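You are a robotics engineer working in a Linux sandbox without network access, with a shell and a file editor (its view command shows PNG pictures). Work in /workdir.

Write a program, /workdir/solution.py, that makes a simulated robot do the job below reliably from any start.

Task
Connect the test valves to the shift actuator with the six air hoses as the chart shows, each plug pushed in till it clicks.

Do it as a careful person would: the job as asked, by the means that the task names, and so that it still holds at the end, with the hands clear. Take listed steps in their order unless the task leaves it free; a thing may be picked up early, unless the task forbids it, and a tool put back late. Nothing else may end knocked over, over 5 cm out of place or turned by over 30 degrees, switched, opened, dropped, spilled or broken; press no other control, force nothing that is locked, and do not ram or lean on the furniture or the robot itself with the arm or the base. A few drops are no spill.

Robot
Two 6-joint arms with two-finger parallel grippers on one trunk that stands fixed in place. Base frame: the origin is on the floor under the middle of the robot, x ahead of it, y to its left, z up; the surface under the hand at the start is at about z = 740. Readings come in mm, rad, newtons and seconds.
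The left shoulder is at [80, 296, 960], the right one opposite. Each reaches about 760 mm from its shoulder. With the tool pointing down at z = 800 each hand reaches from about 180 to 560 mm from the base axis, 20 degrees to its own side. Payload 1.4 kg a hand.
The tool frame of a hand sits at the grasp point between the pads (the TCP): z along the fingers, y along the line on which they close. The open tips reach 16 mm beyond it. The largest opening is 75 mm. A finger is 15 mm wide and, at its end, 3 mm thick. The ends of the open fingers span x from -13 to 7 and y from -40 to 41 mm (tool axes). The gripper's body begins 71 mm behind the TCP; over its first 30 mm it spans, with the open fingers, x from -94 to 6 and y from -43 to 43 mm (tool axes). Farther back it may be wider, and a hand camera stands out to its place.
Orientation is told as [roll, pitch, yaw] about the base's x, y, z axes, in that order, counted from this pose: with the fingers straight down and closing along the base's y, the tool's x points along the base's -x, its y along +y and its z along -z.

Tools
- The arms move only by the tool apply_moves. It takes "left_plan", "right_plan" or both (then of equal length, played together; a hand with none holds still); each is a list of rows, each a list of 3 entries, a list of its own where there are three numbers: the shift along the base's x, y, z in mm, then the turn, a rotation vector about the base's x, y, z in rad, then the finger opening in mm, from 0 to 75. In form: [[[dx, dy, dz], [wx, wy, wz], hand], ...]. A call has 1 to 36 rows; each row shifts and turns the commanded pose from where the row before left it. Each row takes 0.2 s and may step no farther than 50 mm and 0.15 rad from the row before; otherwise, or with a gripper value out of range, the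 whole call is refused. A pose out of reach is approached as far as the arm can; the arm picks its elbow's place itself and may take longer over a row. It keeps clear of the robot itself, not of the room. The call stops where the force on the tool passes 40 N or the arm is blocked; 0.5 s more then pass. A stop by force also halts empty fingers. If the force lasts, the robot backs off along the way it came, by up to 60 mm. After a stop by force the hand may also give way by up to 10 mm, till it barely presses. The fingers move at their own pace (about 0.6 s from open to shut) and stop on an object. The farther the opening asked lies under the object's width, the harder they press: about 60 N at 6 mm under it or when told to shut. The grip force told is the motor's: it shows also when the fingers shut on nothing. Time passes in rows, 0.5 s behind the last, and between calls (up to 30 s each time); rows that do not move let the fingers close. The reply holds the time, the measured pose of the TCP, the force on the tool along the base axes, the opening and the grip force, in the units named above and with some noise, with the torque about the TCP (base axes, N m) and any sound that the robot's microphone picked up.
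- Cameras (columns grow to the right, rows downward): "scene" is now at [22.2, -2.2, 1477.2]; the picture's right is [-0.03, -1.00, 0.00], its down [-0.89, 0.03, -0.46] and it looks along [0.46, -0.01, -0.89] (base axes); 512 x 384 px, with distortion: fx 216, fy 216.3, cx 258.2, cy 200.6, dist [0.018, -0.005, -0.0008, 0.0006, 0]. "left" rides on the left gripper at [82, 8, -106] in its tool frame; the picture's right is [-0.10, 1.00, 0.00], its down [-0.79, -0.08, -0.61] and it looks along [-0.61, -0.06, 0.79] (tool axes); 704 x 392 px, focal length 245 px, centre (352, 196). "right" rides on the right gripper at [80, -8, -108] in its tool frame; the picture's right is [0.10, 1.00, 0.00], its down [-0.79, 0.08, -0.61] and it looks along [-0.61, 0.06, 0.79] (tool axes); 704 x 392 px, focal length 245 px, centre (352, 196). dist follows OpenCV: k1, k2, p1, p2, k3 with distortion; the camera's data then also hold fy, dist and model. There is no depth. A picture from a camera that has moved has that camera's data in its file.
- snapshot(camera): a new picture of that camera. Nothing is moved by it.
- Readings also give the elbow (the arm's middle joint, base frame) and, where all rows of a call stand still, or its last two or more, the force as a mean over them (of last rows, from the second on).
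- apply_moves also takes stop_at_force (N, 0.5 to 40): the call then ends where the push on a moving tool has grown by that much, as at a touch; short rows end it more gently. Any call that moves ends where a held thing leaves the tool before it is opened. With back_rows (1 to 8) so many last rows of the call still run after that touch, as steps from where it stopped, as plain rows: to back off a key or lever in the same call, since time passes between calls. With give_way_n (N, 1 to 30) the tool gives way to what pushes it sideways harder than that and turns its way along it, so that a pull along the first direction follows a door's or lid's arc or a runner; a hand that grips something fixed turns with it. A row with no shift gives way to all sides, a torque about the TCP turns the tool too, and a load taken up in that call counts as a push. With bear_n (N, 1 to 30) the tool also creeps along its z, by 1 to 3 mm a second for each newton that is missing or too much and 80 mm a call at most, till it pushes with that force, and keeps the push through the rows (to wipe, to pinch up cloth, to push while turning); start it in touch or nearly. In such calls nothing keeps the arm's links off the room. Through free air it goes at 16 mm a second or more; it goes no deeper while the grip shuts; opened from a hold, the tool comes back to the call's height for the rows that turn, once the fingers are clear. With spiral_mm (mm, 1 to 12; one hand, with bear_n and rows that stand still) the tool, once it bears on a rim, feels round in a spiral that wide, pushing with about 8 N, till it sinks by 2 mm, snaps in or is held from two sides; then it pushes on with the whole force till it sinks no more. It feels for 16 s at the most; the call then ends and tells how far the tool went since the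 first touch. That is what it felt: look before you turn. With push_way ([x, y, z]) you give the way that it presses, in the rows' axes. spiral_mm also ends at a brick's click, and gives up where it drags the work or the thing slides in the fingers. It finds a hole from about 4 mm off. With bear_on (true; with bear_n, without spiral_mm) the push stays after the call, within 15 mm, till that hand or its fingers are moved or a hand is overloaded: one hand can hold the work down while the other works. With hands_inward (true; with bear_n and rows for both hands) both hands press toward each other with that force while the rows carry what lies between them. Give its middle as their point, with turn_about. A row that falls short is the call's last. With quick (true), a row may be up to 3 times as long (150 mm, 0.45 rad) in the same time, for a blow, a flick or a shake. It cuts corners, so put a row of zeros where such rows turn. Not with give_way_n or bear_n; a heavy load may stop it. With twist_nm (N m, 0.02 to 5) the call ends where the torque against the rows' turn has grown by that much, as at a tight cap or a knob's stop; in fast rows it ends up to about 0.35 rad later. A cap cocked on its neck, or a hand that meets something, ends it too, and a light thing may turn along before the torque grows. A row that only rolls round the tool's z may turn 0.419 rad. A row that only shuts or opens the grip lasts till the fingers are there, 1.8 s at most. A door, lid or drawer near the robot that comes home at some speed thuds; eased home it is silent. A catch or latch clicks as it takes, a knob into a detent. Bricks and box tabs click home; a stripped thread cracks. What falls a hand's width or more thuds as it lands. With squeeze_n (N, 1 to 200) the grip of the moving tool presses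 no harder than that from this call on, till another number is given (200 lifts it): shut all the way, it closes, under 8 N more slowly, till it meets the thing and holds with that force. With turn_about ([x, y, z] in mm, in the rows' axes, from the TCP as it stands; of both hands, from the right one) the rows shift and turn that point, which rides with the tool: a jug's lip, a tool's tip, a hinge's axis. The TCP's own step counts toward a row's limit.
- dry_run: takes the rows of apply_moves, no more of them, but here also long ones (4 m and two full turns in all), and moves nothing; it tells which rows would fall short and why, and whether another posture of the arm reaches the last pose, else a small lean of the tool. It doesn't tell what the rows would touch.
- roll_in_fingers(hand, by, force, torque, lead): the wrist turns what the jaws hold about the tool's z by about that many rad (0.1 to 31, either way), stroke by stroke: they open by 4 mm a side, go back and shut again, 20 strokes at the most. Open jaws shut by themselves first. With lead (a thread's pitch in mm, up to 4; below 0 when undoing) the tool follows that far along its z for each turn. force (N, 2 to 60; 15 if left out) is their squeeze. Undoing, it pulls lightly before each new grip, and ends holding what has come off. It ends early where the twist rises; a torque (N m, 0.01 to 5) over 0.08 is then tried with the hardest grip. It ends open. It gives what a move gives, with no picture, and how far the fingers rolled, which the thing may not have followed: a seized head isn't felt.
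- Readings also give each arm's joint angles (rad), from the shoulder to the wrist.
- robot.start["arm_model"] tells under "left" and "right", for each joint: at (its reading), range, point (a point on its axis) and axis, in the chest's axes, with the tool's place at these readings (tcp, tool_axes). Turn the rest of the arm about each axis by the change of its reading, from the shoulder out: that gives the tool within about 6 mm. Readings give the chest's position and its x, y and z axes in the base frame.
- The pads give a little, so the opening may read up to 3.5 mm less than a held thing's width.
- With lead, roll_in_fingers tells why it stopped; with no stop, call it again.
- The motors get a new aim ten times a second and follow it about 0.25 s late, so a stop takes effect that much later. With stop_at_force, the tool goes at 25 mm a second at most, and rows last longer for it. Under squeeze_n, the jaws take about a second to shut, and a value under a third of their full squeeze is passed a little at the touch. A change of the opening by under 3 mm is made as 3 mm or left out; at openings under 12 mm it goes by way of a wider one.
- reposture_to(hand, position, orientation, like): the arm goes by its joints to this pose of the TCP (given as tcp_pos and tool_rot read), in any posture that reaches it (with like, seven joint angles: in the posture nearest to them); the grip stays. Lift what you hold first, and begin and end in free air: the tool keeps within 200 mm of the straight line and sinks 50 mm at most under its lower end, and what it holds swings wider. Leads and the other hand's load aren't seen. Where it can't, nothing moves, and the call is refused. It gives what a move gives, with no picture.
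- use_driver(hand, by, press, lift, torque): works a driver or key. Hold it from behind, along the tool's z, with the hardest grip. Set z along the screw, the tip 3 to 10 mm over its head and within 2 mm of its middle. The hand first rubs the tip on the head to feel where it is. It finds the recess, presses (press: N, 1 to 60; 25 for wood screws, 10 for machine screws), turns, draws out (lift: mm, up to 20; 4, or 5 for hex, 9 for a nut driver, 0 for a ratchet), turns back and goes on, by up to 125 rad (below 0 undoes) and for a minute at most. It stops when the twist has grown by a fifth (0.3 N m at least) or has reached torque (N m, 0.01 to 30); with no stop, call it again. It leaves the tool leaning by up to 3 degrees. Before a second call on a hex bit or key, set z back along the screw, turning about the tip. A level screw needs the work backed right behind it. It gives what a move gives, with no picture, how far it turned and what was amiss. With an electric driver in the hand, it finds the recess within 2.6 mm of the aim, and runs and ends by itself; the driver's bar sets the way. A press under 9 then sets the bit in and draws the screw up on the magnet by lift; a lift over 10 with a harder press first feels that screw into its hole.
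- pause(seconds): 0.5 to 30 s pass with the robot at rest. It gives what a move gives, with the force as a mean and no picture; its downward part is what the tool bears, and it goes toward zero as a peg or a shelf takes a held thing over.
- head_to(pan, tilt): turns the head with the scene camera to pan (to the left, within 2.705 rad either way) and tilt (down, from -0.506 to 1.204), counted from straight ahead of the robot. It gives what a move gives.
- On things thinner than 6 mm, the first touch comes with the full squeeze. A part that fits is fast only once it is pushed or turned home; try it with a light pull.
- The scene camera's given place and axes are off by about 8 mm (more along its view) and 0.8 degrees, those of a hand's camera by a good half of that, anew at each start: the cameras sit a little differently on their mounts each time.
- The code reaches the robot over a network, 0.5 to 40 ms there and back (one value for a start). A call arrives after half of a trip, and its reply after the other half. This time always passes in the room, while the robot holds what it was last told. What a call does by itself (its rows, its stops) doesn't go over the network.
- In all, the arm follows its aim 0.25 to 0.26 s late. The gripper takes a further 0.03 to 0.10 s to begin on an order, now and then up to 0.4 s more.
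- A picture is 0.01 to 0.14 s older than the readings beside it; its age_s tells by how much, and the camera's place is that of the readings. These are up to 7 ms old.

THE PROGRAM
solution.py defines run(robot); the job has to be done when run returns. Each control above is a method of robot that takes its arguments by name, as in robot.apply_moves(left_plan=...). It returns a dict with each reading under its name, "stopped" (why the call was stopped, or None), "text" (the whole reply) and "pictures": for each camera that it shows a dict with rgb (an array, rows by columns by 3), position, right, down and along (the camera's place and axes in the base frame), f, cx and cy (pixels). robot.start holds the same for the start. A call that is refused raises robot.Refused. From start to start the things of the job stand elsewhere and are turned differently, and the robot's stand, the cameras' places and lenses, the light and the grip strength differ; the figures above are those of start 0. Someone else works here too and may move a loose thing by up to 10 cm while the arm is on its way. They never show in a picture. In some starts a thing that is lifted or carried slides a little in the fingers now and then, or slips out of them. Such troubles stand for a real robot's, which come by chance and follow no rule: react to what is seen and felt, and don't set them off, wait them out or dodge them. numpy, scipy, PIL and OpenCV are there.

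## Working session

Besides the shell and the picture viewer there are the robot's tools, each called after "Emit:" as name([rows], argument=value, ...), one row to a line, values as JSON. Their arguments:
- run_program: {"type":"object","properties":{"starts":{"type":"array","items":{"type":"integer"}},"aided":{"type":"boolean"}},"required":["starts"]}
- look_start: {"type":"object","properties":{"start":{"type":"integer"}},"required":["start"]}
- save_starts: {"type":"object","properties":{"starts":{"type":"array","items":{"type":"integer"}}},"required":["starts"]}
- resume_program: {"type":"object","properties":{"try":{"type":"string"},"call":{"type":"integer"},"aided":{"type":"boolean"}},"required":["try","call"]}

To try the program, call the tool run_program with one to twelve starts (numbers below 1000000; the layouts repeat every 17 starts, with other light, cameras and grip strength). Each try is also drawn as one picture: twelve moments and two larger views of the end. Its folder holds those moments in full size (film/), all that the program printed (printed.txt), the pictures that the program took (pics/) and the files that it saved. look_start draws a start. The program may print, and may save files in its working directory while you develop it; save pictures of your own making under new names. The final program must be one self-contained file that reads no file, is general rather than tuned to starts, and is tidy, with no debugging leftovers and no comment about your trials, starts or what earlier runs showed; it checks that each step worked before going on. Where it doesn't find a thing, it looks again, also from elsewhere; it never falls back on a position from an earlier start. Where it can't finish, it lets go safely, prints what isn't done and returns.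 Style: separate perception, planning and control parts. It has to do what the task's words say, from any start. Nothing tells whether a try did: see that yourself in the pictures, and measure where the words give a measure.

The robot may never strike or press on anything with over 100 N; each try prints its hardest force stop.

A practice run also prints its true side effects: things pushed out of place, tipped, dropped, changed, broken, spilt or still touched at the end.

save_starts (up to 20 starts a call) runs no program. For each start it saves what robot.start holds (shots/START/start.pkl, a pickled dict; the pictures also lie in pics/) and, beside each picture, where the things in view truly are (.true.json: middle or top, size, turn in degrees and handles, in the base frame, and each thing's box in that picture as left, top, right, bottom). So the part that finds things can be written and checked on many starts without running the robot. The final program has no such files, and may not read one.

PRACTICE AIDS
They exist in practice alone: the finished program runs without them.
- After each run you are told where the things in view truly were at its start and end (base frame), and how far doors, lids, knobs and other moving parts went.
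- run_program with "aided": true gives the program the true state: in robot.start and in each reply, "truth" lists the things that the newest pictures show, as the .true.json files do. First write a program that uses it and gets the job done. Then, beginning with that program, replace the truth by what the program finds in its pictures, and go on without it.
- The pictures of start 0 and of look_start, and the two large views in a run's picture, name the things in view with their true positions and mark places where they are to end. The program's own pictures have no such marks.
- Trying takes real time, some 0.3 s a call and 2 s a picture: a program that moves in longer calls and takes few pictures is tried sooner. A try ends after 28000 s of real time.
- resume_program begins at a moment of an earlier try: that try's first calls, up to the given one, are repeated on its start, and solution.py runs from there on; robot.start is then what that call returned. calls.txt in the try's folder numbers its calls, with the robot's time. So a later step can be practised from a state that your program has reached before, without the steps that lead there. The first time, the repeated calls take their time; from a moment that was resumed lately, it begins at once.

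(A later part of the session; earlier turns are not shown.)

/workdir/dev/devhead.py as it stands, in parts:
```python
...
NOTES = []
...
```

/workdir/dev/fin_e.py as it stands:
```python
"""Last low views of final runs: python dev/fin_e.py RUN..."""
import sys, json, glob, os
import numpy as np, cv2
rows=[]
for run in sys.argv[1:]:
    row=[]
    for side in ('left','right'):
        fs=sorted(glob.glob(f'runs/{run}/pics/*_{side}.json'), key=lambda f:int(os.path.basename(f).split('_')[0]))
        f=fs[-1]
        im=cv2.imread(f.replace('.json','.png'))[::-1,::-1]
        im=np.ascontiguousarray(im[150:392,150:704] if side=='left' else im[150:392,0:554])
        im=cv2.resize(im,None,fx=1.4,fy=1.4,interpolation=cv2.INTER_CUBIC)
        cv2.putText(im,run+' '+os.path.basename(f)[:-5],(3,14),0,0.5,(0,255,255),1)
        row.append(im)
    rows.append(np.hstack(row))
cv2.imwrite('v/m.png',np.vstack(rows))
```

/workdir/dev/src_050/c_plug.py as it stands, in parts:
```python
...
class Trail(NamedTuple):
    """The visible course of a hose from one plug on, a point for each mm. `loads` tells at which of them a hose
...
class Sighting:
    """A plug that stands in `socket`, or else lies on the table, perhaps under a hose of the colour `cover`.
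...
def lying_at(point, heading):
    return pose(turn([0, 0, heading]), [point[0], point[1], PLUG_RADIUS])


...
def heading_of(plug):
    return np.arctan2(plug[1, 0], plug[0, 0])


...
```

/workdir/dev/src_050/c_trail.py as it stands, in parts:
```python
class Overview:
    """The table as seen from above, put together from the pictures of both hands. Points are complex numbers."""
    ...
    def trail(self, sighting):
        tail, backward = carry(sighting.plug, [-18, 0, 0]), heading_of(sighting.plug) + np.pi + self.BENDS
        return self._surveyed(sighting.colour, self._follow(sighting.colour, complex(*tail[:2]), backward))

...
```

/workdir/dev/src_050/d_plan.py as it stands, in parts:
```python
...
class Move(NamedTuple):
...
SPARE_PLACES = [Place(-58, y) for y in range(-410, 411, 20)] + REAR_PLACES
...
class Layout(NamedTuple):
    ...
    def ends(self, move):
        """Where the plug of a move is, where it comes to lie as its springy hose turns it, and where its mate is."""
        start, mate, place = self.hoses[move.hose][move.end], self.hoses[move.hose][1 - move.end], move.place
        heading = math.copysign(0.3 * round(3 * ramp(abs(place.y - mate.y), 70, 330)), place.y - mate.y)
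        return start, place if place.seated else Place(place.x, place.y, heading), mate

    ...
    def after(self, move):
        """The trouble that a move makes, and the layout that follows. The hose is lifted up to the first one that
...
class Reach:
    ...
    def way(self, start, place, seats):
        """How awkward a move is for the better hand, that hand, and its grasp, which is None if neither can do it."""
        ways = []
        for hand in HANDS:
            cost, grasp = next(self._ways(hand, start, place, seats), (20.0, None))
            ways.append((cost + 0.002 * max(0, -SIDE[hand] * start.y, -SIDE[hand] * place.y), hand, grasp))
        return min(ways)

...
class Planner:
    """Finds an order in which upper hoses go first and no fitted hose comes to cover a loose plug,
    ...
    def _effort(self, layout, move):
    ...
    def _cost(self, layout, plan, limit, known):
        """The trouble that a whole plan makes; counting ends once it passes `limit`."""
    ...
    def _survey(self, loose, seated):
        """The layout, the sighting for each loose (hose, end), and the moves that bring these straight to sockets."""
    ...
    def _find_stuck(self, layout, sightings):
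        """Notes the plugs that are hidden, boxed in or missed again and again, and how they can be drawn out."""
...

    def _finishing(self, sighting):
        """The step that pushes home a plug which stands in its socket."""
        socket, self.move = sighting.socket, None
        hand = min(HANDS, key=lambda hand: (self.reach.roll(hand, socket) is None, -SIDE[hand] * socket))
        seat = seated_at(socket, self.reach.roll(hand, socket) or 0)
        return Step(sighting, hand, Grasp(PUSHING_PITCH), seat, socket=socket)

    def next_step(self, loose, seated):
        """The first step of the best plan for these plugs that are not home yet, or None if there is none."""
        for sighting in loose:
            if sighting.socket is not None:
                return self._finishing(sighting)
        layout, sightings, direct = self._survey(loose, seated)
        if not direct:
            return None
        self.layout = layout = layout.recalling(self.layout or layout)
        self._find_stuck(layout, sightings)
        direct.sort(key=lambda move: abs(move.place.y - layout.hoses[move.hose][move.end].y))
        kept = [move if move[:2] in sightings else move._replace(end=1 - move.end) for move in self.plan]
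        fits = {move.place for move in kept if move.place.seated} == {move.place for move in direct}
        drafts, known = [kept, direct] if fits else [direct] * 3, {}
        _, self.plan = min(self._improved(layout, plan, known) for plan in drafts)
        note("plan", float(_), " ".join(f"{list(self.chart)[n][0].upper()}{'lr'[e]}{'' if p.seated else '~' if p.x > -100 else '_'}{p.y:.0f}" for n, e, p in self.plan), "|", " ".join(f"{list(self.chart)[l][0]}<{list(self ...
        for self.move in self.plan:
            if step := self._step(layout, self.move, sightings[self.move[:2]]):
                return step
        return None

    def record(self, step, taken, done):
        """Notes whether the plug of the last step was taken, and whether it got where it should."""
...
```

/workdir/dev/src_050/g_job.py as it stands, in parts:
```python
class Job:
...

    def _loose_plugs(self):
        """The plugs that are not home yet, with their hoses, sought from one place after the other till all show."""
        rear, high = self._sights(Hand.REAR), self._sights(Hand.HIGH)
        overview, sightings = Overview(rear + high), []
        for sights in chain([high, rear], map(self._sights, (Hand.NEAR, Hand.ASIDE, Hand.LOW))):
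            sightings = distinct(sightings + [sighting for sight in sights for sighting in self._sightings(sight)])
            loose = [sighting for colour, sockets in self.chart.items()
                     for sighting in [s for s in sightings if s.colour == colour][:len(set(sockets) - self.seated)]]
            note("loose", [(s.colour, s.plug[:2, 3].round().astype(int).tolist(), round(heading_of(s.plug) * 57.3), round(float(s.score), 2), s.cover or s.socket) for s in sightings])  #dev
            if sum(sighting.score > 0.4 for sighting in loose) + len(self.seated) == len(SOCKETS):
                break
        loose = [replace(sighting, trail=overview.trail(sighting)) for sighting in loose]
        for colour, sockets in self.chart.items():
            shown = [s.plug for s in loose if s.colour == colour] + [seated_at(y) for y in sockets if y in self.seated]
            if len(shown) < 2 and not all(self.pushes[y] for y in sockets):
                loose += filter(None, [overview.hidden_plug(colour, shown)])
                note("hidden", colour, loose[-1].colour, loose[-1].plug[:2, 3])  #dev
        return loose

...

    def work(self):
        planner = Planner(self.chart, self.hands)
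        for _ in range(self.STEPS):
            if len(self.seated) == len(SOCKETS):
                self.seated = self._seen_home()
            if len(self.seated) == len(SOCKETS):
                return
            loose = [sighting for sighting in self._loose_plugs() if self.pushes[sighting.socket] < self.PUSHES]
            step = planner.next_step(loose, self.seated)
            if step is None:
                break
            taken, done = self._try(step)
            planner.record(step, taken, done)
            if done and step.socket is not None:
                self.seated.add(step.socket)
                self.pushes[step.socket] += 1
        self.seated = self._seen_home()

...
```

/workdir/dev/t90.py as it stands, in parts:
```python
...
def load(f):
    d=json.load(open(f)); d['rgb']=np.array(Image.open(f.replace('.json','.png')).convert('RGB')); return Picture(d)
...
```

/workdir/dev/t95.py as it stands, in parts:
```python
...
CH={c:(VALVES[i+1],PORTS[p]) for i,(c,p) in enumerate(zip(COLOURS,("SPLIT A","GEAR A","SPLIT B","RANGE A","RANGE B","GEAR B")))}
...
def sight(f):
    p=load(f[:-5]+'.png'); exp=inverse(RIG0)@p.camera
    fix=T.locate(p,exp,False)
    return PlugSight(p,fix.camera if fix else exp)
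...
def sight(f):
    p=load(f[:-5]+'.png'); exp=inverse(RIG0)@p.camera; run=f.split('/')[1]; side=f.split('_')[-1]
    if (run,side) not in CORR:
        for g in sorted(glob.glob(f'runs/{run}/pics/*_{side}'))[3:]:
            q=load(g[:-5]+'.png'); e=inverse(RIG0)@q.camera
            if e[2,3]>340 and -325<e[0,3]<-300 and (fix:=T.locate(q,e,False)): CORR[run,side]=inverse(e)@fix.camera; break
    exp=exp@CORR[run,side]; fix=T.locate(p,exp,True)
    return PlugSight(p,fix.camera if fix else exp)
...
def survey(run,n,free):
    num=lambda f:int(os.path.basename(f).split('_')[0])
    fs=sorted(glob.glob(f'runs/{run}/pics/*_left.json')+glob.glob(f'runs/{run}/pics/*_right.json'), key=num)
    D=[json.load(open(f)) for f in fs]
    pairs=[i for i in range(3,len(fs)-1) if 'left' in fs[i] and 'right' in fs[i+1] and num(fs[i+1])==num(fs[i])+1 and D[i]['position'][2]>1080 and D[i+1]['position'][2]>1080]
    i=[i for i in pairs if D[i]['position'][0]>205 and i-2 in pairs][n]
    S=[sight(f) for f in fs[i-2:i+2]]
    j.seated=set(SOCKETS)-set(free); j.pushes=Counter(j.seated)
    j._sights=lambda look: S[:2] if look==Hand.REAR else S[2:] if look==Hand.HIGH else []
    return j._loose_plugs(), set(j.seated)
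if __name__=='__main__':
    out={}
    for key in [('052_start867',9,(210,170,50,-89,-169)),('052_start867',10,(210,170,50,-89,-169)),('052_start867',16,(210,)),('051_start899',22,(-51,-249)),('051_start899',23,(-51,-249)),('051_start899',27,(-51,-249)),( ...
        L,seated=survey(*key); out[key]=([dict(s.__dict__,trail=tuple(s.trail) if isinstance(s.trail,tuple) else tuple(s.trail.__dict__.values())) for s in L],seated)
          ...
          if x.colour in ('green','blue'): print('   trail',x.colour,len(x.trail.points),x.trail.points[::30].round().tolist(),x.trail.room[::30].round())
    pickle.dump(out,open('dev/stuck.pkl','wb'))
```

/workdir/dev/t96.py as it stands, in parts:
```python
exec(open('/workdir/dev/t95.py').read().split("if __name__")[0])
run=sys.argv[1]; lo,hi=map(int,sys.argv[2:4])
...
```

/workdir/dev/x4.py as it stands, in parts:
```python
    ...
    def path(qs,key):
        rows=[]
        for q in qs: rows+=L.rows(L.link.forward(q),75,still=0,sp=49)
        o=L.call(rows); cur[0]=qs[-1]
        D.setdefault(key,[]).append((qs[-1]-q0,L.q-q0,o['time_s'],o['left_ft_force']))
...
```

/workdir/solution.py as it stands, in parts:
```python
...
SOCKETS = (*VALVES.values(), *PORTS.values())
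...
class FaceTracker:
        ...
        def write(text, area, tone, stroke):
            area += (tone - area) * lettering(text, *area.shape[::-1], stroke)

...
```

```bash
cd /workdir && cat > dev/t97.py <<'EOF'
exec(open('/workdir/dev/t95.py').read().split("if __name__")[0])
D=pickle.load(open('dev/stuck.pkl','rb'))
def L_of(k): return [Sighting(**dict(s,trail=Trail(*s['trail']))) for s in D[k][0]]
def show(s): return s and (s.hand,s.sighting.colour,tuple(s.grasp),s.target[:2,3],round(heading_of(s.target),2),s.hold is not None and s.hold[:2,3])
reach=None
def fresh():
    global reach
    P=Planner(CH,j.hands); P.reach=reach=reach or P.reach; return P
k=('052_start867',16,(210,))
for laid in (0,1):
  for tried in ([],[lying_at((-148,-92),0)]):
    P=fresh(); P.laid[1,0]=laid; P.tried_holds=tried; P.chance=random.Random(laid)
    for rep in range(2):
        NOTES.clear(); s=P.next_step(L_of(k),D[k][1]); print(laid,len(tried),NOTES[-1][7:40],show(s))
P=fresh(); lay,S,direct=P._survey(L_of(k),D[k][1]); P._find_stuck(lay,S); print('direct',P._cost(lay,direct,np.inf,{}))
k=('051_start899',29,(-51,))
S=[sight(f'runs/051_start899/pics/{n}.json') for n in ('909_left','910_right','913_left','914_right')]; O=Overview(S)
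for x,y,h in ((-133,9,2.36),(-133,9,2.2),(-133,9,2.6),(-116,192,2.13),(-138,88,2.72),(-133,9,3.1),(-133,9,-2.4)):
    s0=Sighting('blue',lying_at((x,y),h),0.5); s0=replace(s0,trail=O.trail(s0))
    P=fresh(); NOTES.clear(); t=time.time(); s=P.next_step([s0],D[k][1]); lay=P.layout; m=Move(0,1,None)
    feas=[(p.x,p.y) for p in SPARE_PLACES if P.reach.way(*lay.ends(m._replace(place=p))[:2],lay.seats)[2]]
    print((x,y,h),[n[7:70] for n in NOTES],show(s),len(feas),feas[:4],round(time.time()-t,1))
EOF
time python dev/t97.py
```

```text
0 0 plan 64.44 Gl_60 Gl210 | g<b0.5/0 ('right', 'green', (0.0, 0.0, False), array([-172. ,   52.2]), np.float64(-0.99), array([-99.4, -60.6]))
0 0 plan 64.44 Gl_60 Gl210 | g<b0.5/0 ('right', 'green', (0.0, 0.0, False), array([-172. ,   52.2]), np.float64(-0.99), array([-99.4, -60.6]))
0 1 plan 64.44 Gl_60 Gl210 | g<b0.5/0 ('right', 'green', (0.0, 0.0, False), array([-172. ,   52.2]), np.float64(-0.99), array([-99.4, -60.6]))
0 1 plan 64.44 Gl_60 Gl210 | g<b0.5/0 ('right', 'green', (0.0, 0.0, False), array([-172. ,   52.2]), np.float64(-0.99), array([-99.4, -60.6]))
1 0 plan 64.44 Gl_60 Gl210 | g<b0.5/0 ('right', 'green', (0.0, 0.0, False), array([-172. ,   52.2]), np.float64(-0.99), array([-99.4, -60.6]))
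1 0 plan 64.44 Gl_60 Gl210 | g<b0.5/0 ('right', 'green', (0.0, 0.0, False), array([-172. ,   52.2]), np.float64(-0.99), array([-99.4, -60.6]))
1 1 plan 64.44 Gl_60 Gl210 | g<b0.5/0 ('right', 'green', (0.0, 0.0, False), array([-172. ,   52.2]), np.float64(-0.99), array([-99.4, -60.6]))
1 1 plan 64.44 Gl_60 Gl210 | g<b0.5/0 ('right', 'green', (0.0, 0.0, False), array([-172. ,   52.2]), np.float64(-0.99), array([-99.4, -60.6]))
direct 66.23052734782698
(-133, 9, 2.36) ['plan 0.50 Br-51 | '] ('right', 'blue', (0.55, 0, False), array([-17., -51.]), np.float64(0.0), False) 35 [(-58, -410), (-58, -390), (-58, -370), (-58, -350)] 0.5
(-133, 9, 2.2) ['plan 1.76 Br-51 | b<w0.8/0.5'] ('right', 'blue', (0.55, 0, False), array([-17., -51.]), np.float64(0.0), False) 35 [(-58, -410), (-58, -390), (-58, -370), (-58, -350)] 0.1
(-133, 9, 2.6) ['plan 1.00 Br-51 | '] ('right', 'blue', (0.55, -0.25, False), array([-17., -51.]), np.float64(0.0), False) 31 [(-58, -410), (-58, -390), (-58, -370), (-58, -350)] 0.1
(-116, 192, 2.13) ['plan 7.35 Br_0 Br-51 | b<w0.7/0.5'] ('left', 'blue', (0.0, -0.5, False), array([-175.,    0.]), np.float64(-0.6), False) 15 [(-58, 290), (-58, 310), (-58, 330), (-58, 350)] 0.8
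(-138, 88, 2.72) ['plan 3.91 Br~-10 Br-51 | b<w0.9/0.5'] ('right', 'blue', (0.0, 0.0, False), array([-58., -10.]), np.float64(-0.6), False) 27 [(-58, -410), (-58, -390), (-58, -370), (-58, -350)] 0.3
(-133, 9, 3.1) ['plan 3.85 Br~-30 Br-51 | b<o1.0/0.5'] ('right', 'blue', (0.0, 0.0, True), array([-58., -30.]), np.float64(-0.6), False) 42 [(-58, -410), (-58, -390), (-58, -370), (-58, -350)] 0.2
(-133, 9, -2.4) ['plan 0.58 Br-51 | '] ('left', 'blue', (0.55, 0, False), array([-17., -51.]), np.float64(0.0), False) 44 [(-58, -230), (-58, -210), (-58, -190), (-58, -170)] 0.1
real	0m6.663s
user	0m6.878s
sys	0m0.221s
```

```bash
cd /workdir && python - <<'EOF'
def sub(f,a,b):
    s=open(f).read(); assert s.count(a)==1,(f,a,s.count(a)); open(f,'w').write(s.replace(a,b))
sub('src/d_plan.py',"(20.0, None))","(50.0, None))")
sub('src/d_plan.py','''    def _finishing(self, sighting):''','''    def _makeshifts(self, layout, ends):
        """All moves that bring one of these loose ends aside, the least troublesome first."""
        moves = (Move(*end, place) for end in ends for place in SPARE_PLACES)
        yield from sorted(moves, key=lambda move: layout.after(move)[0] + self._effort(layout, move))

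    def _finishing(self, sighting):''')
sub('src/d_plan.py','''        """The first step of the best plan for these plugs that are not home yet, or None if there is none."""''',
'''        """The first step that can be done of the best plan for these plugs that are not home yet,
        else any that brings one of them to another place, or None if there is none."""''')
sub('src/d_plan.py',"        for self.move in self.plan:\n","        for self.move in chain(self.plan, self._makeshifts(layout, sightings)):\n")
sub('src/g_job.py','''    def _loose_plugs(self):
        """The plugs that are not home yet, with their hoses, sought from one place after the other till all show."""''',
'''    def _loose_plugs(self, thorough):
        """The plugs that are not home yet, with their hoses, sought from one place after the other till all show,
        or from all these places if the search is to be `thorough`."""''')
sub('src/g_job.py',"            if sum(sighting.score > 0.4 for sighting in loose) + len(self.seated) == len(SOCKETS):",
"            if not thorough and sum(sighting.score > 0.4 for sighting in loose) + len(self.seated) == len(SOCKETS):")
sub('src/g_job.py','''    def work(self):''','''    def _next_step(self, planner):
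        """Looks at the table and plans a step; where there seems to be none, it looks again more thoroughly."""
        for thorough in (False, True, True):
            loose = [seen for seen in self._loose_plugs(thorough) if self.pushes[seen.socket] < self.PUSHES]
            if step := planner.next_step(loose, self.seated):
                return step
        return None

    def work(self):''')
sub('src/g_job.py','''            loose = [sighting for sighting in self._loose_plugs() if self.pushes[sighting.socket] < self.PUSHES]
            step = planner.next_step(loose, self.seated)
''','''            step = self._next_step(planner)
''')
sub('dev/t95.py','j._loose_plugs()','j._loose_plugs(False)')
EOF
cat >> dev/t97.py <<'EOF'
print('fallback')
k=('052_start867',16,(210,))
for score in (0.6,0.0):
    P=fresh(); P._improved=lambda layout,plan,known:(0.0,plan); t=time.time()
    s=P.next_step([replace(x,score=score) for x in L_of(k)],D[k][1]); print(show(s),P.move,round(time.time()-t,1)); P.record(s,True,True); print(P.plan,P.laid)
P=fresh(); s0=Sighting('green',lying_at((27,270),0),0.5); s0=replace(s0,trail=O.trail(s0)); t=time.time(); print(show(P.next_step([s0],D[k][1])),P.move,round(time.time()-t,1))
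k=('052_start867',10,(210,170,50,-89,-169))
P=fresh(); NOTES.clear(); print(show(P.next_step(L_of(k),D[k][1])),NOTES[-1][:70])
EOF
python dev/t97.py | tail -8; python dev/build.py final; diff dev/solution_final_050.py solution.py; awk 'length>120' solution.py; grep -n "import" solution.py; python -m pyflakes solution.py 2>&1 | head
```

```text
(-133, 9, -2.4) ['plan 0.58 Br-51 | '] ('left', 'blue', (0.55, 0, False), array([-17., -51.]), np.float64(0.0), False) 44 [(-58, -230), (-58, -210), (-58, -190), (-58, -170)] 0.1
fallback
('right', 'green', (0.0, 0.0, False), array([-198.9, -264.5]), np.float64(0.03), array([-127.5,  -33.2])) Move(hose=1, end=0, place=Place(x=-175, y=-360, heading=0.0, seated=False)) 0.0
[Move(hose=1, end=0, place=Place(x=-17.0, y=210.0, heading=0, seated=True))] Counter({(1, 0): 1})
('right', 'green', (0.0, 0.0, False), array([-198.9, -264.5]), np.float64(0.03), array([-127.5,  -33.2])) Move(hose=1, end=0, place=Place(x=-175, y=-360, heading=0.0, seated=False)) 0.0
[Move(hose=1, end=0, place=Place(x=-17.0, y=210.0, heading=0, seated=True))] Counter({(1, 0): 1})
None Move(hose=1, end=0, place=Place(x=-58, y=250, heading=0.0, seated=False)) 0.0
('right', 'green', (0.0, 0.0, False), array([-203.4,  103.3]), np.float64(-0.99), array([-93.2, -61.8]))    0.0 plan 60.06 Gl_60 Gl210 Rr170 Rl-89 Ol-169 Or50 | g<b0.5/0.5 g<b
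2043 lines
1150c1150
<             cost, grasp = next(self._ways(hand, start, place, seats), (20.0, None))
---
>             cost, grasp = next(self._ways(hand, start, place, seats), (50.0, None))
1313a1314,1318
>     def _makeshifts(self, layout, ends):
>         """All moves that bring one of these loose ends aside, the least troublesome first."""
>         moves = (Move(*end, place) for end in ends for place in SPARE_PLACES)
>         yield from sorted(moves, key=lambda move: layout.after(move)[0] + self._effort(layout, move))
> 
1322c1327,1328
<         """The first step of the best plan for these plugs that are not home yet, or None if there is none."""
---
>         """The first step that can be done of the best plan for these plugs that are not home yet,
>         else any that brings one of them to another place, or None if there is none."""
1336c1342
<         for self.move in self.plan:
---
>         for self.move in chain(self.plan, self._makeshifts(layout, sightings)):
1921,1922c1927,1929
<     def _loose_plugs(self):
<         """The plugs that are not home yet, with their hoses, sought from one place after the other till all show."""
---
>     def _loose_plugs(self, thorough):
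>         """The plugs that are not home yet, with their hoses, sought from one place after the other till all show,
>         or from all these places if the search is to be `thorough`."""
1929c1936
<             if sum(sighting.score > 0.4 for sighting in loose) + len(self.seated) == len(SOCKETS):
---
>             if not thorough and sum(sighting.score > 0.4 for sighting in loose) + len(self.seated) == len(SOCKETS):
1993a2001,2008
>     def _next_step(self, planner):
>         """Looks at the table and plans a step; where there seems to be none, it looks again more thoroughly."""
>         for thorough in (False, True, True):
>             loose = [seen for seen in self._loose_plugs(thorough) if self.pushes[seen.socket] < self.PUSHES]
>             if step := planner.next_step(loose, self.seated):
>                 return step
>         return None
> 
2001,2002c2016
<             loose = [sighting for sighting in self._loose_plugs() if self.pushes[sighting.socket] < self.PUSHES]
<             step = planner.next_step(loose, self.seated)
---
>             step = self._next_step(planner)
11:import math
12:import random
13:from collections import Counter
14:from contextlib import suppress
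15:from dataclasses import dataclass, replace
16:from functools import cache
17:from itertools import accumulate, chain, product, takewhile
18:from typing import NamedTuple
20:import cv2
21:import numpy as np
22:from scipy import ndimage
23:from scipy.optimize import linear_sum_assignment
24:from scipy.spatial.transform import Rotation
python3.13: No module named pyflakes
```

```bash
cd /workdir && cp solution.py dev/solution_final_053.py && cp -r src dev/src_053 && python dev/fin_e.py 052_start868 052_start870 052_start871 052_start872 && cp v/m.png v/e052a.png && python dev/fin_e.py 052_start890 052_start876 052_start879 052_start881 && cp v/m.png v/e052b.png
```

```text
(no output)
```

Emit:
run_program(starts=[867,899,883,884,885,886,887,888,889])

```text
start 867: the program ran to its end; ended at 893 s after 492 calls; force stops 0; side effects: none; picture: runs/053_start867/film.png
truly, at the start (base frame, mm): blue air hose middle [344.0, 191.0, 743.0]; blue hose plug middle [475.0, 220.0, 748.0], turned -95.0 degrees; blue hose plug middle [468.0, 140.0, 748.0], turned -95.0 degrees; green air hose middle [303.0, -62.0, 744.0]; green hose plug middle [430.0, -28.0, 748.0], turned -95.0 degrees; green hose plug middle [429.0, -108.0, 748.0], turned -92.0 degrees; red air hose middle [388.0, 360.0, 743.0]; red hose plug middle [506.0, 423.0, 748.0], turned -79.0 degrees; red hose plug middle [521.0, 344.0, 748.0], turned -79.0 degrees; yellow air hose middle [332.0, -168.0, 743.0]; yellow hose plug middle [464.0, -149.0, 748.0], turned -99.0 degrees; yellow hose plug middle [451.0, -228.0, 748.0], turned -99.0 degrees; white air hose middle [327.0, 12.0, 744.0]; white hose plug middle [435.0, 89.0, 748.0], turned -71.0 degrees; white hose plug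 middle [460.0, 12.0, 748.0], turned -77.0 degrees; orange air hose middle [251.0, -400.0, 743.0]
truly, at the end (base frame, mm): blue air hose middle [427.0, 86.0, 763.0]; blue hose plug middle [508.0, 250.0, 780.0], turned -90.0 degrees; blue hose plug middle [507.0, -51.0, 780.0], turned -90.0 degrees; green air hose middle [436.0, 48.0, 763.0]; green hose plug middle [508.0, -131.0, 780.0], turned -91.0 degrees; green hose plug middle [508.0, 210.0, 780.0], turned -90.0 degrees; red air hose middle [404.0, 47.0, 768.0]; red hose plug middle [508.0, -89.0, 780.0], turned -90.0 degrees; red hose plug middle [508.0, 170.0, 780.0], turned -90.0 degrees; yellow air hose middle [431.0, -56.0, 763.0]; yellow hose plug middle [507.0, 130.0, 780.0], turned -89.0 degrees; yellow hose plug middle [508.0, -211.0, 780.0], turned -90.0 degrees; white air hose middle [427.0, -77.0, 757.0]; white hose plug middle [508.0, 90.0, 780.0], turned -90.0 degrees; white hose plug middle [508.0, -249.0, 780.0], turned -91.0 degrees; orange air hose middle [406.0, -63.0, 772.0]
All six hoses are connected.

start 899: the program ran to its end; ended at 2954 s after 1587 calls; force stops 0; side effects: air red hose a is still touched; air red hose is still touched; picture: runs/053_start899/film.png
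truly, at the start (base frame, mm): blue air hose middle [306.0, 64.0, 745.0]; blue hose plug middle [416.0, 146.0, 748.0], turned -70.0 degrees; blue hose plug middle [436.0, 62.0, 748.0], turned -71.0 degrees; green air hose middle [280.0, -21.0, 745.0]; green hose plug middle [413.0, -24.0, 748.0], turned -105.0 degrees; green hose plug middle [388.0, -100.0, 748.0], turned -112.0 degrees; red air hose middle [462.0, 453.0, 743.0]; red hose plug middle [541.0, 345.0, 748.0], turned -127.0 degrees; yellow air hose middle [335.0, -89.0, 743.0]; yellow hose plug middle [469.0, -81.0, 748.0], turned -104.0 degrees; yellow hose plug middle [449.0, -158.0, 748.0], turned -104.0 degrees; white air hose middle [320.0, 65.0, 745.0]; white hose plug middle [453.0, 103.0, 748.0], turned -90.0 degrees; white hose plug middle [441.0, 19.0, 748.0], turned -94.0 degrees; orange air hose middle [343.0, -298.0, 743.0]; orange hose plug middle [451.0, -219.0, 748.0], turned -71.0 degrees
truly, at the end (base frame, mm): blue air hose middle [435.0, 79.0, 762.0]; blue hose plug middle [508.0, 250.0, 780.0], turned -90.0 degrees; blue hose plug middle [506.0, -51.0, 780.0], turned -90.0 degrees; green air hose middle [400.0, -76.0, 757.0]; green hose plug middle [417.0, -89.0, 748.0], turned -16.0 degrees; green hose plug middle [508.0, -131.0, 780.0], turned -90.0 degrees; red air hose middle [333.0, 188.0, 854.0]; red hose plug middle [303.0, 271.0, 999.0], turned 0.0 degrees; red hose plug middle [508.0, 170.0, 780.0], turned -90.0 degrees; yellow air hose middle [420.0, -38.0, 762.0]; yellow hose plug middle [507.0, 130.0, 780.0], turned -90.0 degrees; yellow hose plug middle [507.0, -211.0, 780.0], turned -91.0 degrees; white air hose middle [420.0, -68.0, 768.0]; white hose plug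 middle [506.0, 90.0, 780.0], turned -89.0 degrees; white hose plug middle [505.0, -249.0, 780.0], turned -91.0 degrees; orange air hose middle [410.0, -51.0, 766.0]
Not seen to be connected: valve 2, SPLIT A, SPLIT B, RANGE B

start 883: the program ran to its end; ended at 719 s after 423 calls; force stops 0; side effects: none; picture: runs/053_start883/film.png
truly, at the start (base frame, mm): blue air hose middle [277.0, 190.0, 743.0]; blue hose plug middle [407.0, 221.0, 748.0], turned -94.0 degrees; blue hose plug middle [401.0, 141.0, 748.0], turned -94.0 degrees; green air hose middle [344.0, 19.0, 743.0]; green hose plug middle [468.0, 66.0, 748.0], turned -87.0 degrees; green hose plug middle [473.0, -14.0, 748.0], turned -87.0 degrees; red air hose middle [327.0, 367.0, 743.0]; red hose plug middle [456.0, 400.0, 748.0], turned -93.0 degrees; red hose plug middle [452.0, 320.0, 748.0], turned -93.0 degrees; yellow air hose middle [282.0, -91.0, 743.0]; yellow hose plug middle [414.0, -67.0, 748.0], turned -97.0 degrees; yellow hose plug middle [404.0, -146.0, 748.0], turned -97.0 degrees; white air hose middle [276.0, 69.0, 744.0]; white hose plug middle [409.0, 80.0, 748.0], turned -103.0 degrees; white hose plug middle [391.0, 2.0, 748.0], turned -103.0 degrees; orange air hose middle [254.0, -278.0, 743.0]
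truly, at the end (base frame, mm): blue air hose middle [409.0, 99.0, 758.0]; blue hose plug middle [508.0, 250.0, 780.0], turned -90.0 degrees; blue hose plug middle [508.0, -51.0, 780.0], turned -90.0 degrees; green air hose middle [431.0, 29.0, 762.0]; green hose plug middle [508.0, 210.0, 780.0], turned -90.0 degrees; green hose plug middle [508.0, -131.0, 780.0], turned -90.0 degrees; red air hose middle [409.0, 43.0, 771.0]; red hose plug middle [508.0, -89.0, 780.0], turned -90.0 degrees; red hose plug middle [508.0, 170.0, 780.0], turned -90.0 degrees; yellow air hose middle [422.0, -40.0, 758.0]; yellow hose plug middle [508.0, 130.0, 780.0], turned -89.0 degrees; yellow hose plug middle [508.0, -211.0, 780.0], turned -91.0 degrees; white air hose middle [427.0, -69.0, 760.0]; white hose plug middle [508.0, 90.0, 780.0], turned -90.0 degrees; white hose plug middle [508.0, -249.0, 780.0], turned -92.0 degrees; orange air hose middle [414.0, -64.0, 765.0]
All six hoses are connected.

start 884: the program ran to its end; ended at 1108 s after 612 calls; force stops 0; side effects: none; picture: runs/053_start884/film.png
truly, at the start (base frame, mm): blue air hose middle [344.0, 191.0, 743.0]; blue hose plug middle [475.0, 220.0, 748.0], turned -95.0 degrees; blue hose plug middle [468.0, 140.0, 748.0], turned -95.0 degrees; green air hose middle [303.0, -62.0, 744.0]; green hose plug middle [430.0, -28.0, 748.0], turned -95.0 degrees; green hose plug middle [429.0, -108.0, 748.0], turned -92.0 degrees; red air hose middle [388.0, 360.0, 743.0]; red hose plug middle [506.0, 423.0, 748.0], turned -79.0 degrees; red hose plug middle [521.0, 344.0, 748.0], turned -79.0 degrees; yellow air hose middle [332.0, -168.0, 743.0]; yellow hose plug middle [464.0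, -149.0, 748.0], turned -99.0 degrees; yellow hose plug middle [452.0, -228.0, 748.0], turned -99.0 degrees; white air hose middle [327.0, 12.0, 744.0]; white hose plug middle [435.0, 89.0, 748.0], turned -71.0 degrees; white hose plug middle [460.0, 13.0, 748.0], turned -77.0 degrees; orange air hose middle [251.0, -400.0, 743.0]
truly, at the end (base frame, mm): blue air hose middle [418.0, 100.0, 755.0]; blue hose plug middle [508.0, 250.0, 780.0], turned -90.0 degrees; blue hose plug middle [508.0, -51.0, 780.0], turned -90.0 degrees; green air hose middle [426.0, 42.0, 766.0]; green hose plug middle [508.0, -131.0, 780.0], turned -90.0 degrees; green hose plug middle [508.0, 210.0, 780.0], turned -81.0 degrees; red air hose middle [409.0, 43.0, 770.0]; red hose plug middle [508.0, -89.0, 780.0], turned -91.0 degrees; red hose plug middle [508.0, 170.0, 780.0], turned -90.0 degrees; yellow air hose middle [424.0, -41.0, 757.0]; yellow hose plug middle [508.0, 130.0, 780.0], turned -90.0 degrees; yellow hose plug middle [508.0, -211.0, 780.0], turned -90.0 degrees; white air hose middle [426.0, -69.0, 759.0]; white hose plug middle [508.0, 90.0, 780.0], turned -90.0 degrees; white hose plug middle [508.0, -249.0, 780.0], turned -91.0 degrees; orange air hose middle [415.0, -64.0, 764.0]
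All six hoses are connected.

start 885: the program ran to its end; ended at 835 s after 466 calls; force stops 0; side effects: none; picture: runs/053_start885/film.png
truly, at the start (base frame, mm): blue air hose middle [319.0, 184.0, 743.0]; blue hose plug middle [449.0, 216.0, 748.0], turned -94.0 degrees; blue hose plug middle [444.0, 136.0, 748.0], turned -94.0 degrees; green air hose middle [347.0, 23.0, 743.0]; green hose plug middle [477.0, 54.0, 748.0], turned -94.0 degrees; green hose plug middle [471.0, -26.0, 748.0], turned -94.0 degrees; red air hose middle [434.0, 317.0, 743.0]; red hose plug middle [517.0, 421.0, 748.0], turned -56.0 degrees; red hose plug middle [562.0, 355.0, 748.0], turned -56.0 degrees; yellow air hose middle [268.0, -106.0, 743.0]; yellow hose plug middle [400.0, -82.0, 748.0], turned -97.0 degrees; yellow hose plug middle [390.0, -162.0, 748.0], turned -97.0 degrees; white air hose middle [251.0, 148.0, 744.0]; white hose plug middle [381.0, 177.0, 748.0], turned -95.0 degrees; white hose plug middle [374.0, 98.0, 748.0], turned -95.0 degrees; orange air hose middle [256.0, -369.0, 743.0]
truly, at the end (base frame, mm): blue air hose middle [409.0, 99.0, 757.0]; blue hose plug middle [508.0, 250.0, 780.0], turned -90.0 degrees; blue hose plug middle [508.0, -51.0, 780.0], turned -90.0 degrees; green air hose middle [425.0, 39.0, 758.0]; green hose plug middle [508.0, 210.0, 780.0], turned -90.0 degrees; green hose plug middle [508.0, -131.0, 780.0], turned -90.0 degrees; red air hose middle [423.0, 46.0, 763.0]; red hose plug middle [508.0, -89.0, 780.0], turned -90.0 degrees; red hose plug middle [508.0, 170.0, 780.0], turned -90.0 degrees; yellow air hose middle [424.0, -43.0, 764.0]; yellow hose plug middle [508.0, 130.0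, 780.0], turned -89.0 degrees; yellow hose plug middle [508.0, -211.0, 780.0], turned -90.0 degrees; white air hose middle [425.0, -77.0, 757.0]; white hose plug middle [508.0, 90.0, 780.0], turned -90.0 degrees; white hose plug middle [507.0, -249.0, 780.0], turned -90.0 degrees; orange air hose middle [406.0, -63.0, 772.0]
All six hoses are connected.

start 886: the program ran to its end; ended at 3486 s after 1580 calls; force stops 0; side effects: none; picture: runs/053_start886/film.png
truly, at the start (base frame, mm): blue air hose middle [301.0, 136.0, 744.0]; blue hose plug middle [421.0, 216.0, 748.0], turned -70.0 degrees; blue hose plug middle [420.0, 137.0, 748.0], turned -70.0 degrees; green air hose middle [287.0, -45.0, 744.0]; green hose plug middle [420.0, -29.0, 748.0], turned -98.0 degrees; green hose plug middle [406.0, -103.0, 748.0], turned -101.0 degrees; red air hose middle [341.0, 315.0, 743.0]; red hose plug middle [469.0, 355.0, 748.0], turned -90.0 degrees; red hose plug middle [469.0, 275.0, 748.0], turned -90.0 degrees; yellow air hose middle [348.0, -102.0, 743.0]; yellow hose plug middle [477.0, -67.0, 748.0], turned -93.0 degrees; yellow hose plug middle [474.0, -147.0, 748.0], turned -93.0 degrees; white air hose middle [307.0, 48.0, 744.0]; white hose plug middle [429.0, 91.0, 748.0], turned -86.0 degrees; white hose plug middle [440.0, 15.0, 748.0], turned -90.0 degrees; orange air hose middle [275.0, -233.0, 743.0]
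truly, at the end (base frame, mm): blue air hose middle [417.0, 100.0, 761.0]; blue hose plug middle [508.0, 250.0, 780.0], turned -90.0 degrees; blue hose plug middle [508.0, -51.0, 780.0], turned -90.0 degrees; green air hose middle [424.0, 40.0, 760.0]; green hose plug middle [508.0, 210.0, 780.0], turned -89.0 degrees; green hose plug middle [508.0, -131.0, 780.0], turned -91.0 degrees; red air hose middle [414.0, 40.0, 772.0]; red hose plug middle [508.0, -89.0, 780.0], turned -90.0 degrees; red hose plug middle [508.0, 170.0, 780.0], turned -90.0 degrees; yellow air hose middle [426.0, -40.0, 760.0]; yellow hose plug middle [508.0, 130.0, 780.0], turned -89.0 degrees; yellow hose plug middle [508.0, -211.0, 780.0], turned -90.0 degrees; white air hose middle [441.0, -64.0, 764.0]; white hose plug middle [507.0, -249.0, 780.0], turned -90.0 degrees; white hose plug middle [508.0, 90.0, 780.0], turned -90.0 degrees; orange air hose middle [413.0, -58.0, 767.0]
All six hoses are connected.

start 887: the program ran to its end; ended at 898 s after 507 calls; force stops 0; side effects: none; picture: runs/053_start887/film.png
truly, at the start (base frame, mm): blue air hose middle [293.0, 80.0, 744.0]; blue hose plug middle [410.0, 143.0, 748.0], turned -84.0 degrees; blue hose plug middle [425.0, 64.0, 748.0], turned -81.0 degrees; green air hose middle [281.0, -95.0, 743.0]; green hose plug middle [380.0, -5.0, 748.0], turned -65.0 degrees; green hose plug middle [413.0, -78.0, 748.0], turned -65.0 degrees; red air hose middle [353.0, 379.0, 743.0]; red hose plug middle [486.0, 390.0, 748.0], turned -102.0 degrees; red hose plug middle [468.0, 312.0, 748.0], turned -102.0 degrees; yellow air hose middle [250.0, -207.0, 743.0]; yellow hose plug middle [367.0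, -142.0, 748.0], turned -78.0 degrees; yellow hose plug middle [383.0, -220.0, 748.0], turned -78.0 degrees; white air hose middle [303.0, 155.0, 743.0]; white hose plug middle [435.0, 180.0, 748.0], turned -98.0 degrees; white hose plug middle [423.0, 102.0, 748.0], turned -89.0 degrees; orange air hose middle [345.0, -361.0, 743.0]
truly, at the end (base frame, mm): blue air hose middle [409.0, 88.0, 759.0]; blue hose plug middle [507.0, 249.0, 780.0], turned -89.0 degrees; blue hose plug middle [508.0, -51.0, 780.0], turned -90.0 degrees; green air hose middle [424.0, 38.0, 758.0]; green hose plug middle [508.0, 210.0, 780.0], turned -89.0 degrees; green hose plug middle [508.0, -131.0, 780.0], turned -91.0 degrees; red air hose middle [417.0, 42.0, 769.0]; red hose plug middle [508.0, -89.0, 780.0], turned -90.0 degrees; red hose plug middle [508.0, 170.0, 780.0], turned -90.0 degrees; yellow air hose middle [424.0, -45.0, 759.0]; yellow hose plug middle [508.0, 130.0, 780.0], turned -90.0 degrees; yellow hose plug middle [508.0, -211.0, 780.0], turned -90.0 degrees; white air hose middle [422.0, -77.0, 760.0]; white hose plug middle [508.0, 90.0, 780.0], turned -89.0 degrees; white hose plug middle [508.0, -249.0, 780.0], turned -91.0 degrees; orange air hose middle [412.0, -66.0, 764.0]
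All six hoses are connected.

start 888: the program ran to its end; ended at 836 s after 492 calls; force stops 0; side effects: none; picture: runs/053_start888/film.png
truly, at the start (base frame, mm): blue air hose middle [331.0, 97.0, 743.0]; blue hose plug middle [459.0, 135.0, 748.0], turned -91.0 degrees; blue hose plug middle [457.0, 55.0, 748.0], turned -91.0 degrees; green air hose middle [343.0, -78.0, 743.0]; green hose plug middle [464.0, -21.0, 748.0], turned -82.0 degrees; green hose plug middle [474.0, -101.0, 748.0], turned -82.0 degrees; red air hose middle [263.0, 339.0, 743.0]; red hose plug middle [396.0, 346.0, 748.0], turned -104.0 degrees; red hose plug middle [376.0, 268.0, 748.0], turned -104.0 degrees; yellow air hose middle [314.0, -198.0, 743.0]; yellow hose plug middle [436.0, -145.0, 748.0], turned -84.0 degrees; yellow hose plug middle [445.0, -225.0, 748.0], turned -84.0 degrees; white air hose middle [333.0, 153.0, 744.0]; white hose plug middle [465.0, 171.0, 748.0], turned -100.0 degrees; white hose plug middle [451.0, 93.0, 748.0], turned -100.0 degrees; orange air hose middle [330.0, -353.0, 743.0]
truly, at the end (base frame, mm): blue air hose middle [440.0, 102.0, 767.0]; blue hose plug middle [508.0, 250.0, 780.0], turned -90.0 degrees; blue hose plug middle [508.0, -51.0, 780.0], turned 42.0 degrees; green air hose middle [427.0, 35.0, 759.0]; green hose plug middle [508.0, 210.0, 780.0], turned -90.0 degrees; green hose plug middle [508.0, -131.0, 780.0], turned -90.0 degrees; red air hose middle [411.0, 43.0, 770.0]; red hose plug middle [508.0, -89.0, 780.0], turned -91.0 degrees; red hose plug middle [508.0, 170.0, 780.0], turned -90.0 degrees; yellow air hose middle [423.0, -41.0, 759.0]; yellow hose plug middle [508.0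, 130.0, 780.0], turned -89.0 degrees; yellow hose plug middle [508.0, -211.0, 780.0], turned -90.0 degrees; white air hose middle [423.0, -75.0, 759.0]; white hose plug middle [508.0, 90.0, 780.0], turned -90.0 degrees; white hose plug middle [508.0, -249.0, 780.0], turned -90.0 degrees; orange air hose middle [413.0, -64.0, 765.0]
All six hoses are connected.

start 889: the program ran to its end; ended at 1217 s after 707 calls; force stops 1, the hardest at 128 N; side effects: none; picture: runs/053_start889/film.png
truly, at the start (base frame, mm): blue air hose middle [285.0, 169.0, 744.0]; blue hose plug middle [411.0, 215.0, 748.0], turned -87.0 degrees; blue hose plug middle [414.0, 137.0, 748.0], turned -91.0 degrees; green air hose middle [321.0, -82.0, 743.0]; green hose plug middle [446.0, -33.0, 748.0], turned -86.0 degrees; green hose plug middle [451.0, -113.0, 748.0], turned -86.0 degrees; red air hose middle [361.0, 373.0, 743.0]; red hose plug middle [494.0, 358.0, 748.0], turned -114.0 degrees; red hose plug middle [461.0, 285.0, 748.0], turned -114.0 degrees; yellow air hose middle [301.0, -200.0, 743.0]; yellow hose plug middle [427.0, -155.0, 748.0], turned -87.0 degrees; yellow hose plug middle [430.0, -235.0, 748.0], turned -87.0 degrees; white air hose middle [287.0, 75.0, 744.0]; white hose plug middle [420.0, 87.0, 748.0], turned -99.0 degrees; white hose plug middle [404.0, 9.0, 748.0], turned -101.0 degrees; orange air hose middle [308.0, -355.0, 743.0]
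truly, at the end (base frame, mm): blue air hose middle [410.0, 104.0, 759.0]; blue hose plug middle [508.0, 250.0, 780.0], turned -90.0 degrees; blue hose plug middle [508.0, -51.0, 780.0], turned -90.0 degrees; green air hose middle [422.0, 37.0, 761.0]; green hose plug middle [508.0, 210.0, 780.0], turned -89.0 degrees; green hose plug middle [508.0, -131.0, 780.0], turned -91.0 degrees; red air hose middle [411.0, 41.0, 772.0]; red hose plug middle [508.0, -89.0, 780.0], turned -90.0 degrees; red hose plug middle [508.0, 170.0, 780.0], turned -90.0 degrees; yellow air hose middle [431.0, -44.0, 756.0]; yellow hose plug middle [508.0, 130.0, 780.0], turned -89.0 degrees; yellow hose plug middle [508.0, -211.0, 780.0], turned -90.0 degrees; white air hose middle [427.0, -69.0, 759.0]; white hose plug middle [506.0, 90.0, 780.0], turned -90.0 degrees; white hose plug middle [508.0, -249.0, 780.0], turned -91.0 degrees; orange air hose middle [415.0, -67.0, 760.0]
All six hoses are connected.
```

```bash
cd /workdir && grep -v -E "s (apply_moves|snapshot)$" runs/053_start889/calls.txt | head -5 | cut -c1-250; timeout 40 python - <<'EOF'
import glob,json,os
for run in ('053_start889',):
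    num=lambda f:int(os.path.basename(f).split('_')[0])
    fs=sorted(glob.glob(f'runs/{run}/pics/*_left.json')+glob.glob(f'runs/{run}/pics/*_right.json'), key=num)
    D=[json.load(open(f)) for f in fs]
    near=[num(fs[i]) for i in range(len(fs)-1) if 'left' in fs[i] and 'right' in fs[i+1] and num(fs[i+1])==num(fs[i])+1 and D[i]['position'][1]>400]
    print('ASIDE surveys',near)
EOF
timeout 60 python dev/fin_s.py 053_start889 6 15; sed -n 132,152p src/e_arm.py
```

```text
ASIDE surveys []
24 [40, 73, 116, 149, 174, 215, 253, 270, 299, 330, 375, 392, 407, 442, 477, 514, 541, 555, 576, 601, 619, 636, 695, 733]

    def _send(self, aims):
        """Leads the commanded pose through these poses, one row each."""
        rows = []
        for aim in aims:
            step = step_between(self.aim, aim)
            count = int(max(np.linalg.norm(step[:3]) / 49, np.linalg.norm(step[3:]) / 0.148)) + 1
            rows += [[(step[:3] / count).tolist(), (step[3:] / count).tolist(), float(self.opening)]] * count
            self.aim = aim
        for first in range(0, len(rows), 36):
            try:
                reply = self.robot.apply_moves(**{self.hand + "_plan": rows[first:first + 36]})
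            except self.robot.Refused as refusal:
                raise Halted(str(refusal)) from refusal
            reading = self._read(reply)
            self.clicks += "snap" in reply["text"]
            LOG.append(("go", self.hand, self.aim, self.joints, reply))  #dev
            if reply["stopped"]:
                self.aim, self.leaning = reading, np.zeros(6)
                raise Halted(reply["stopped"])
```

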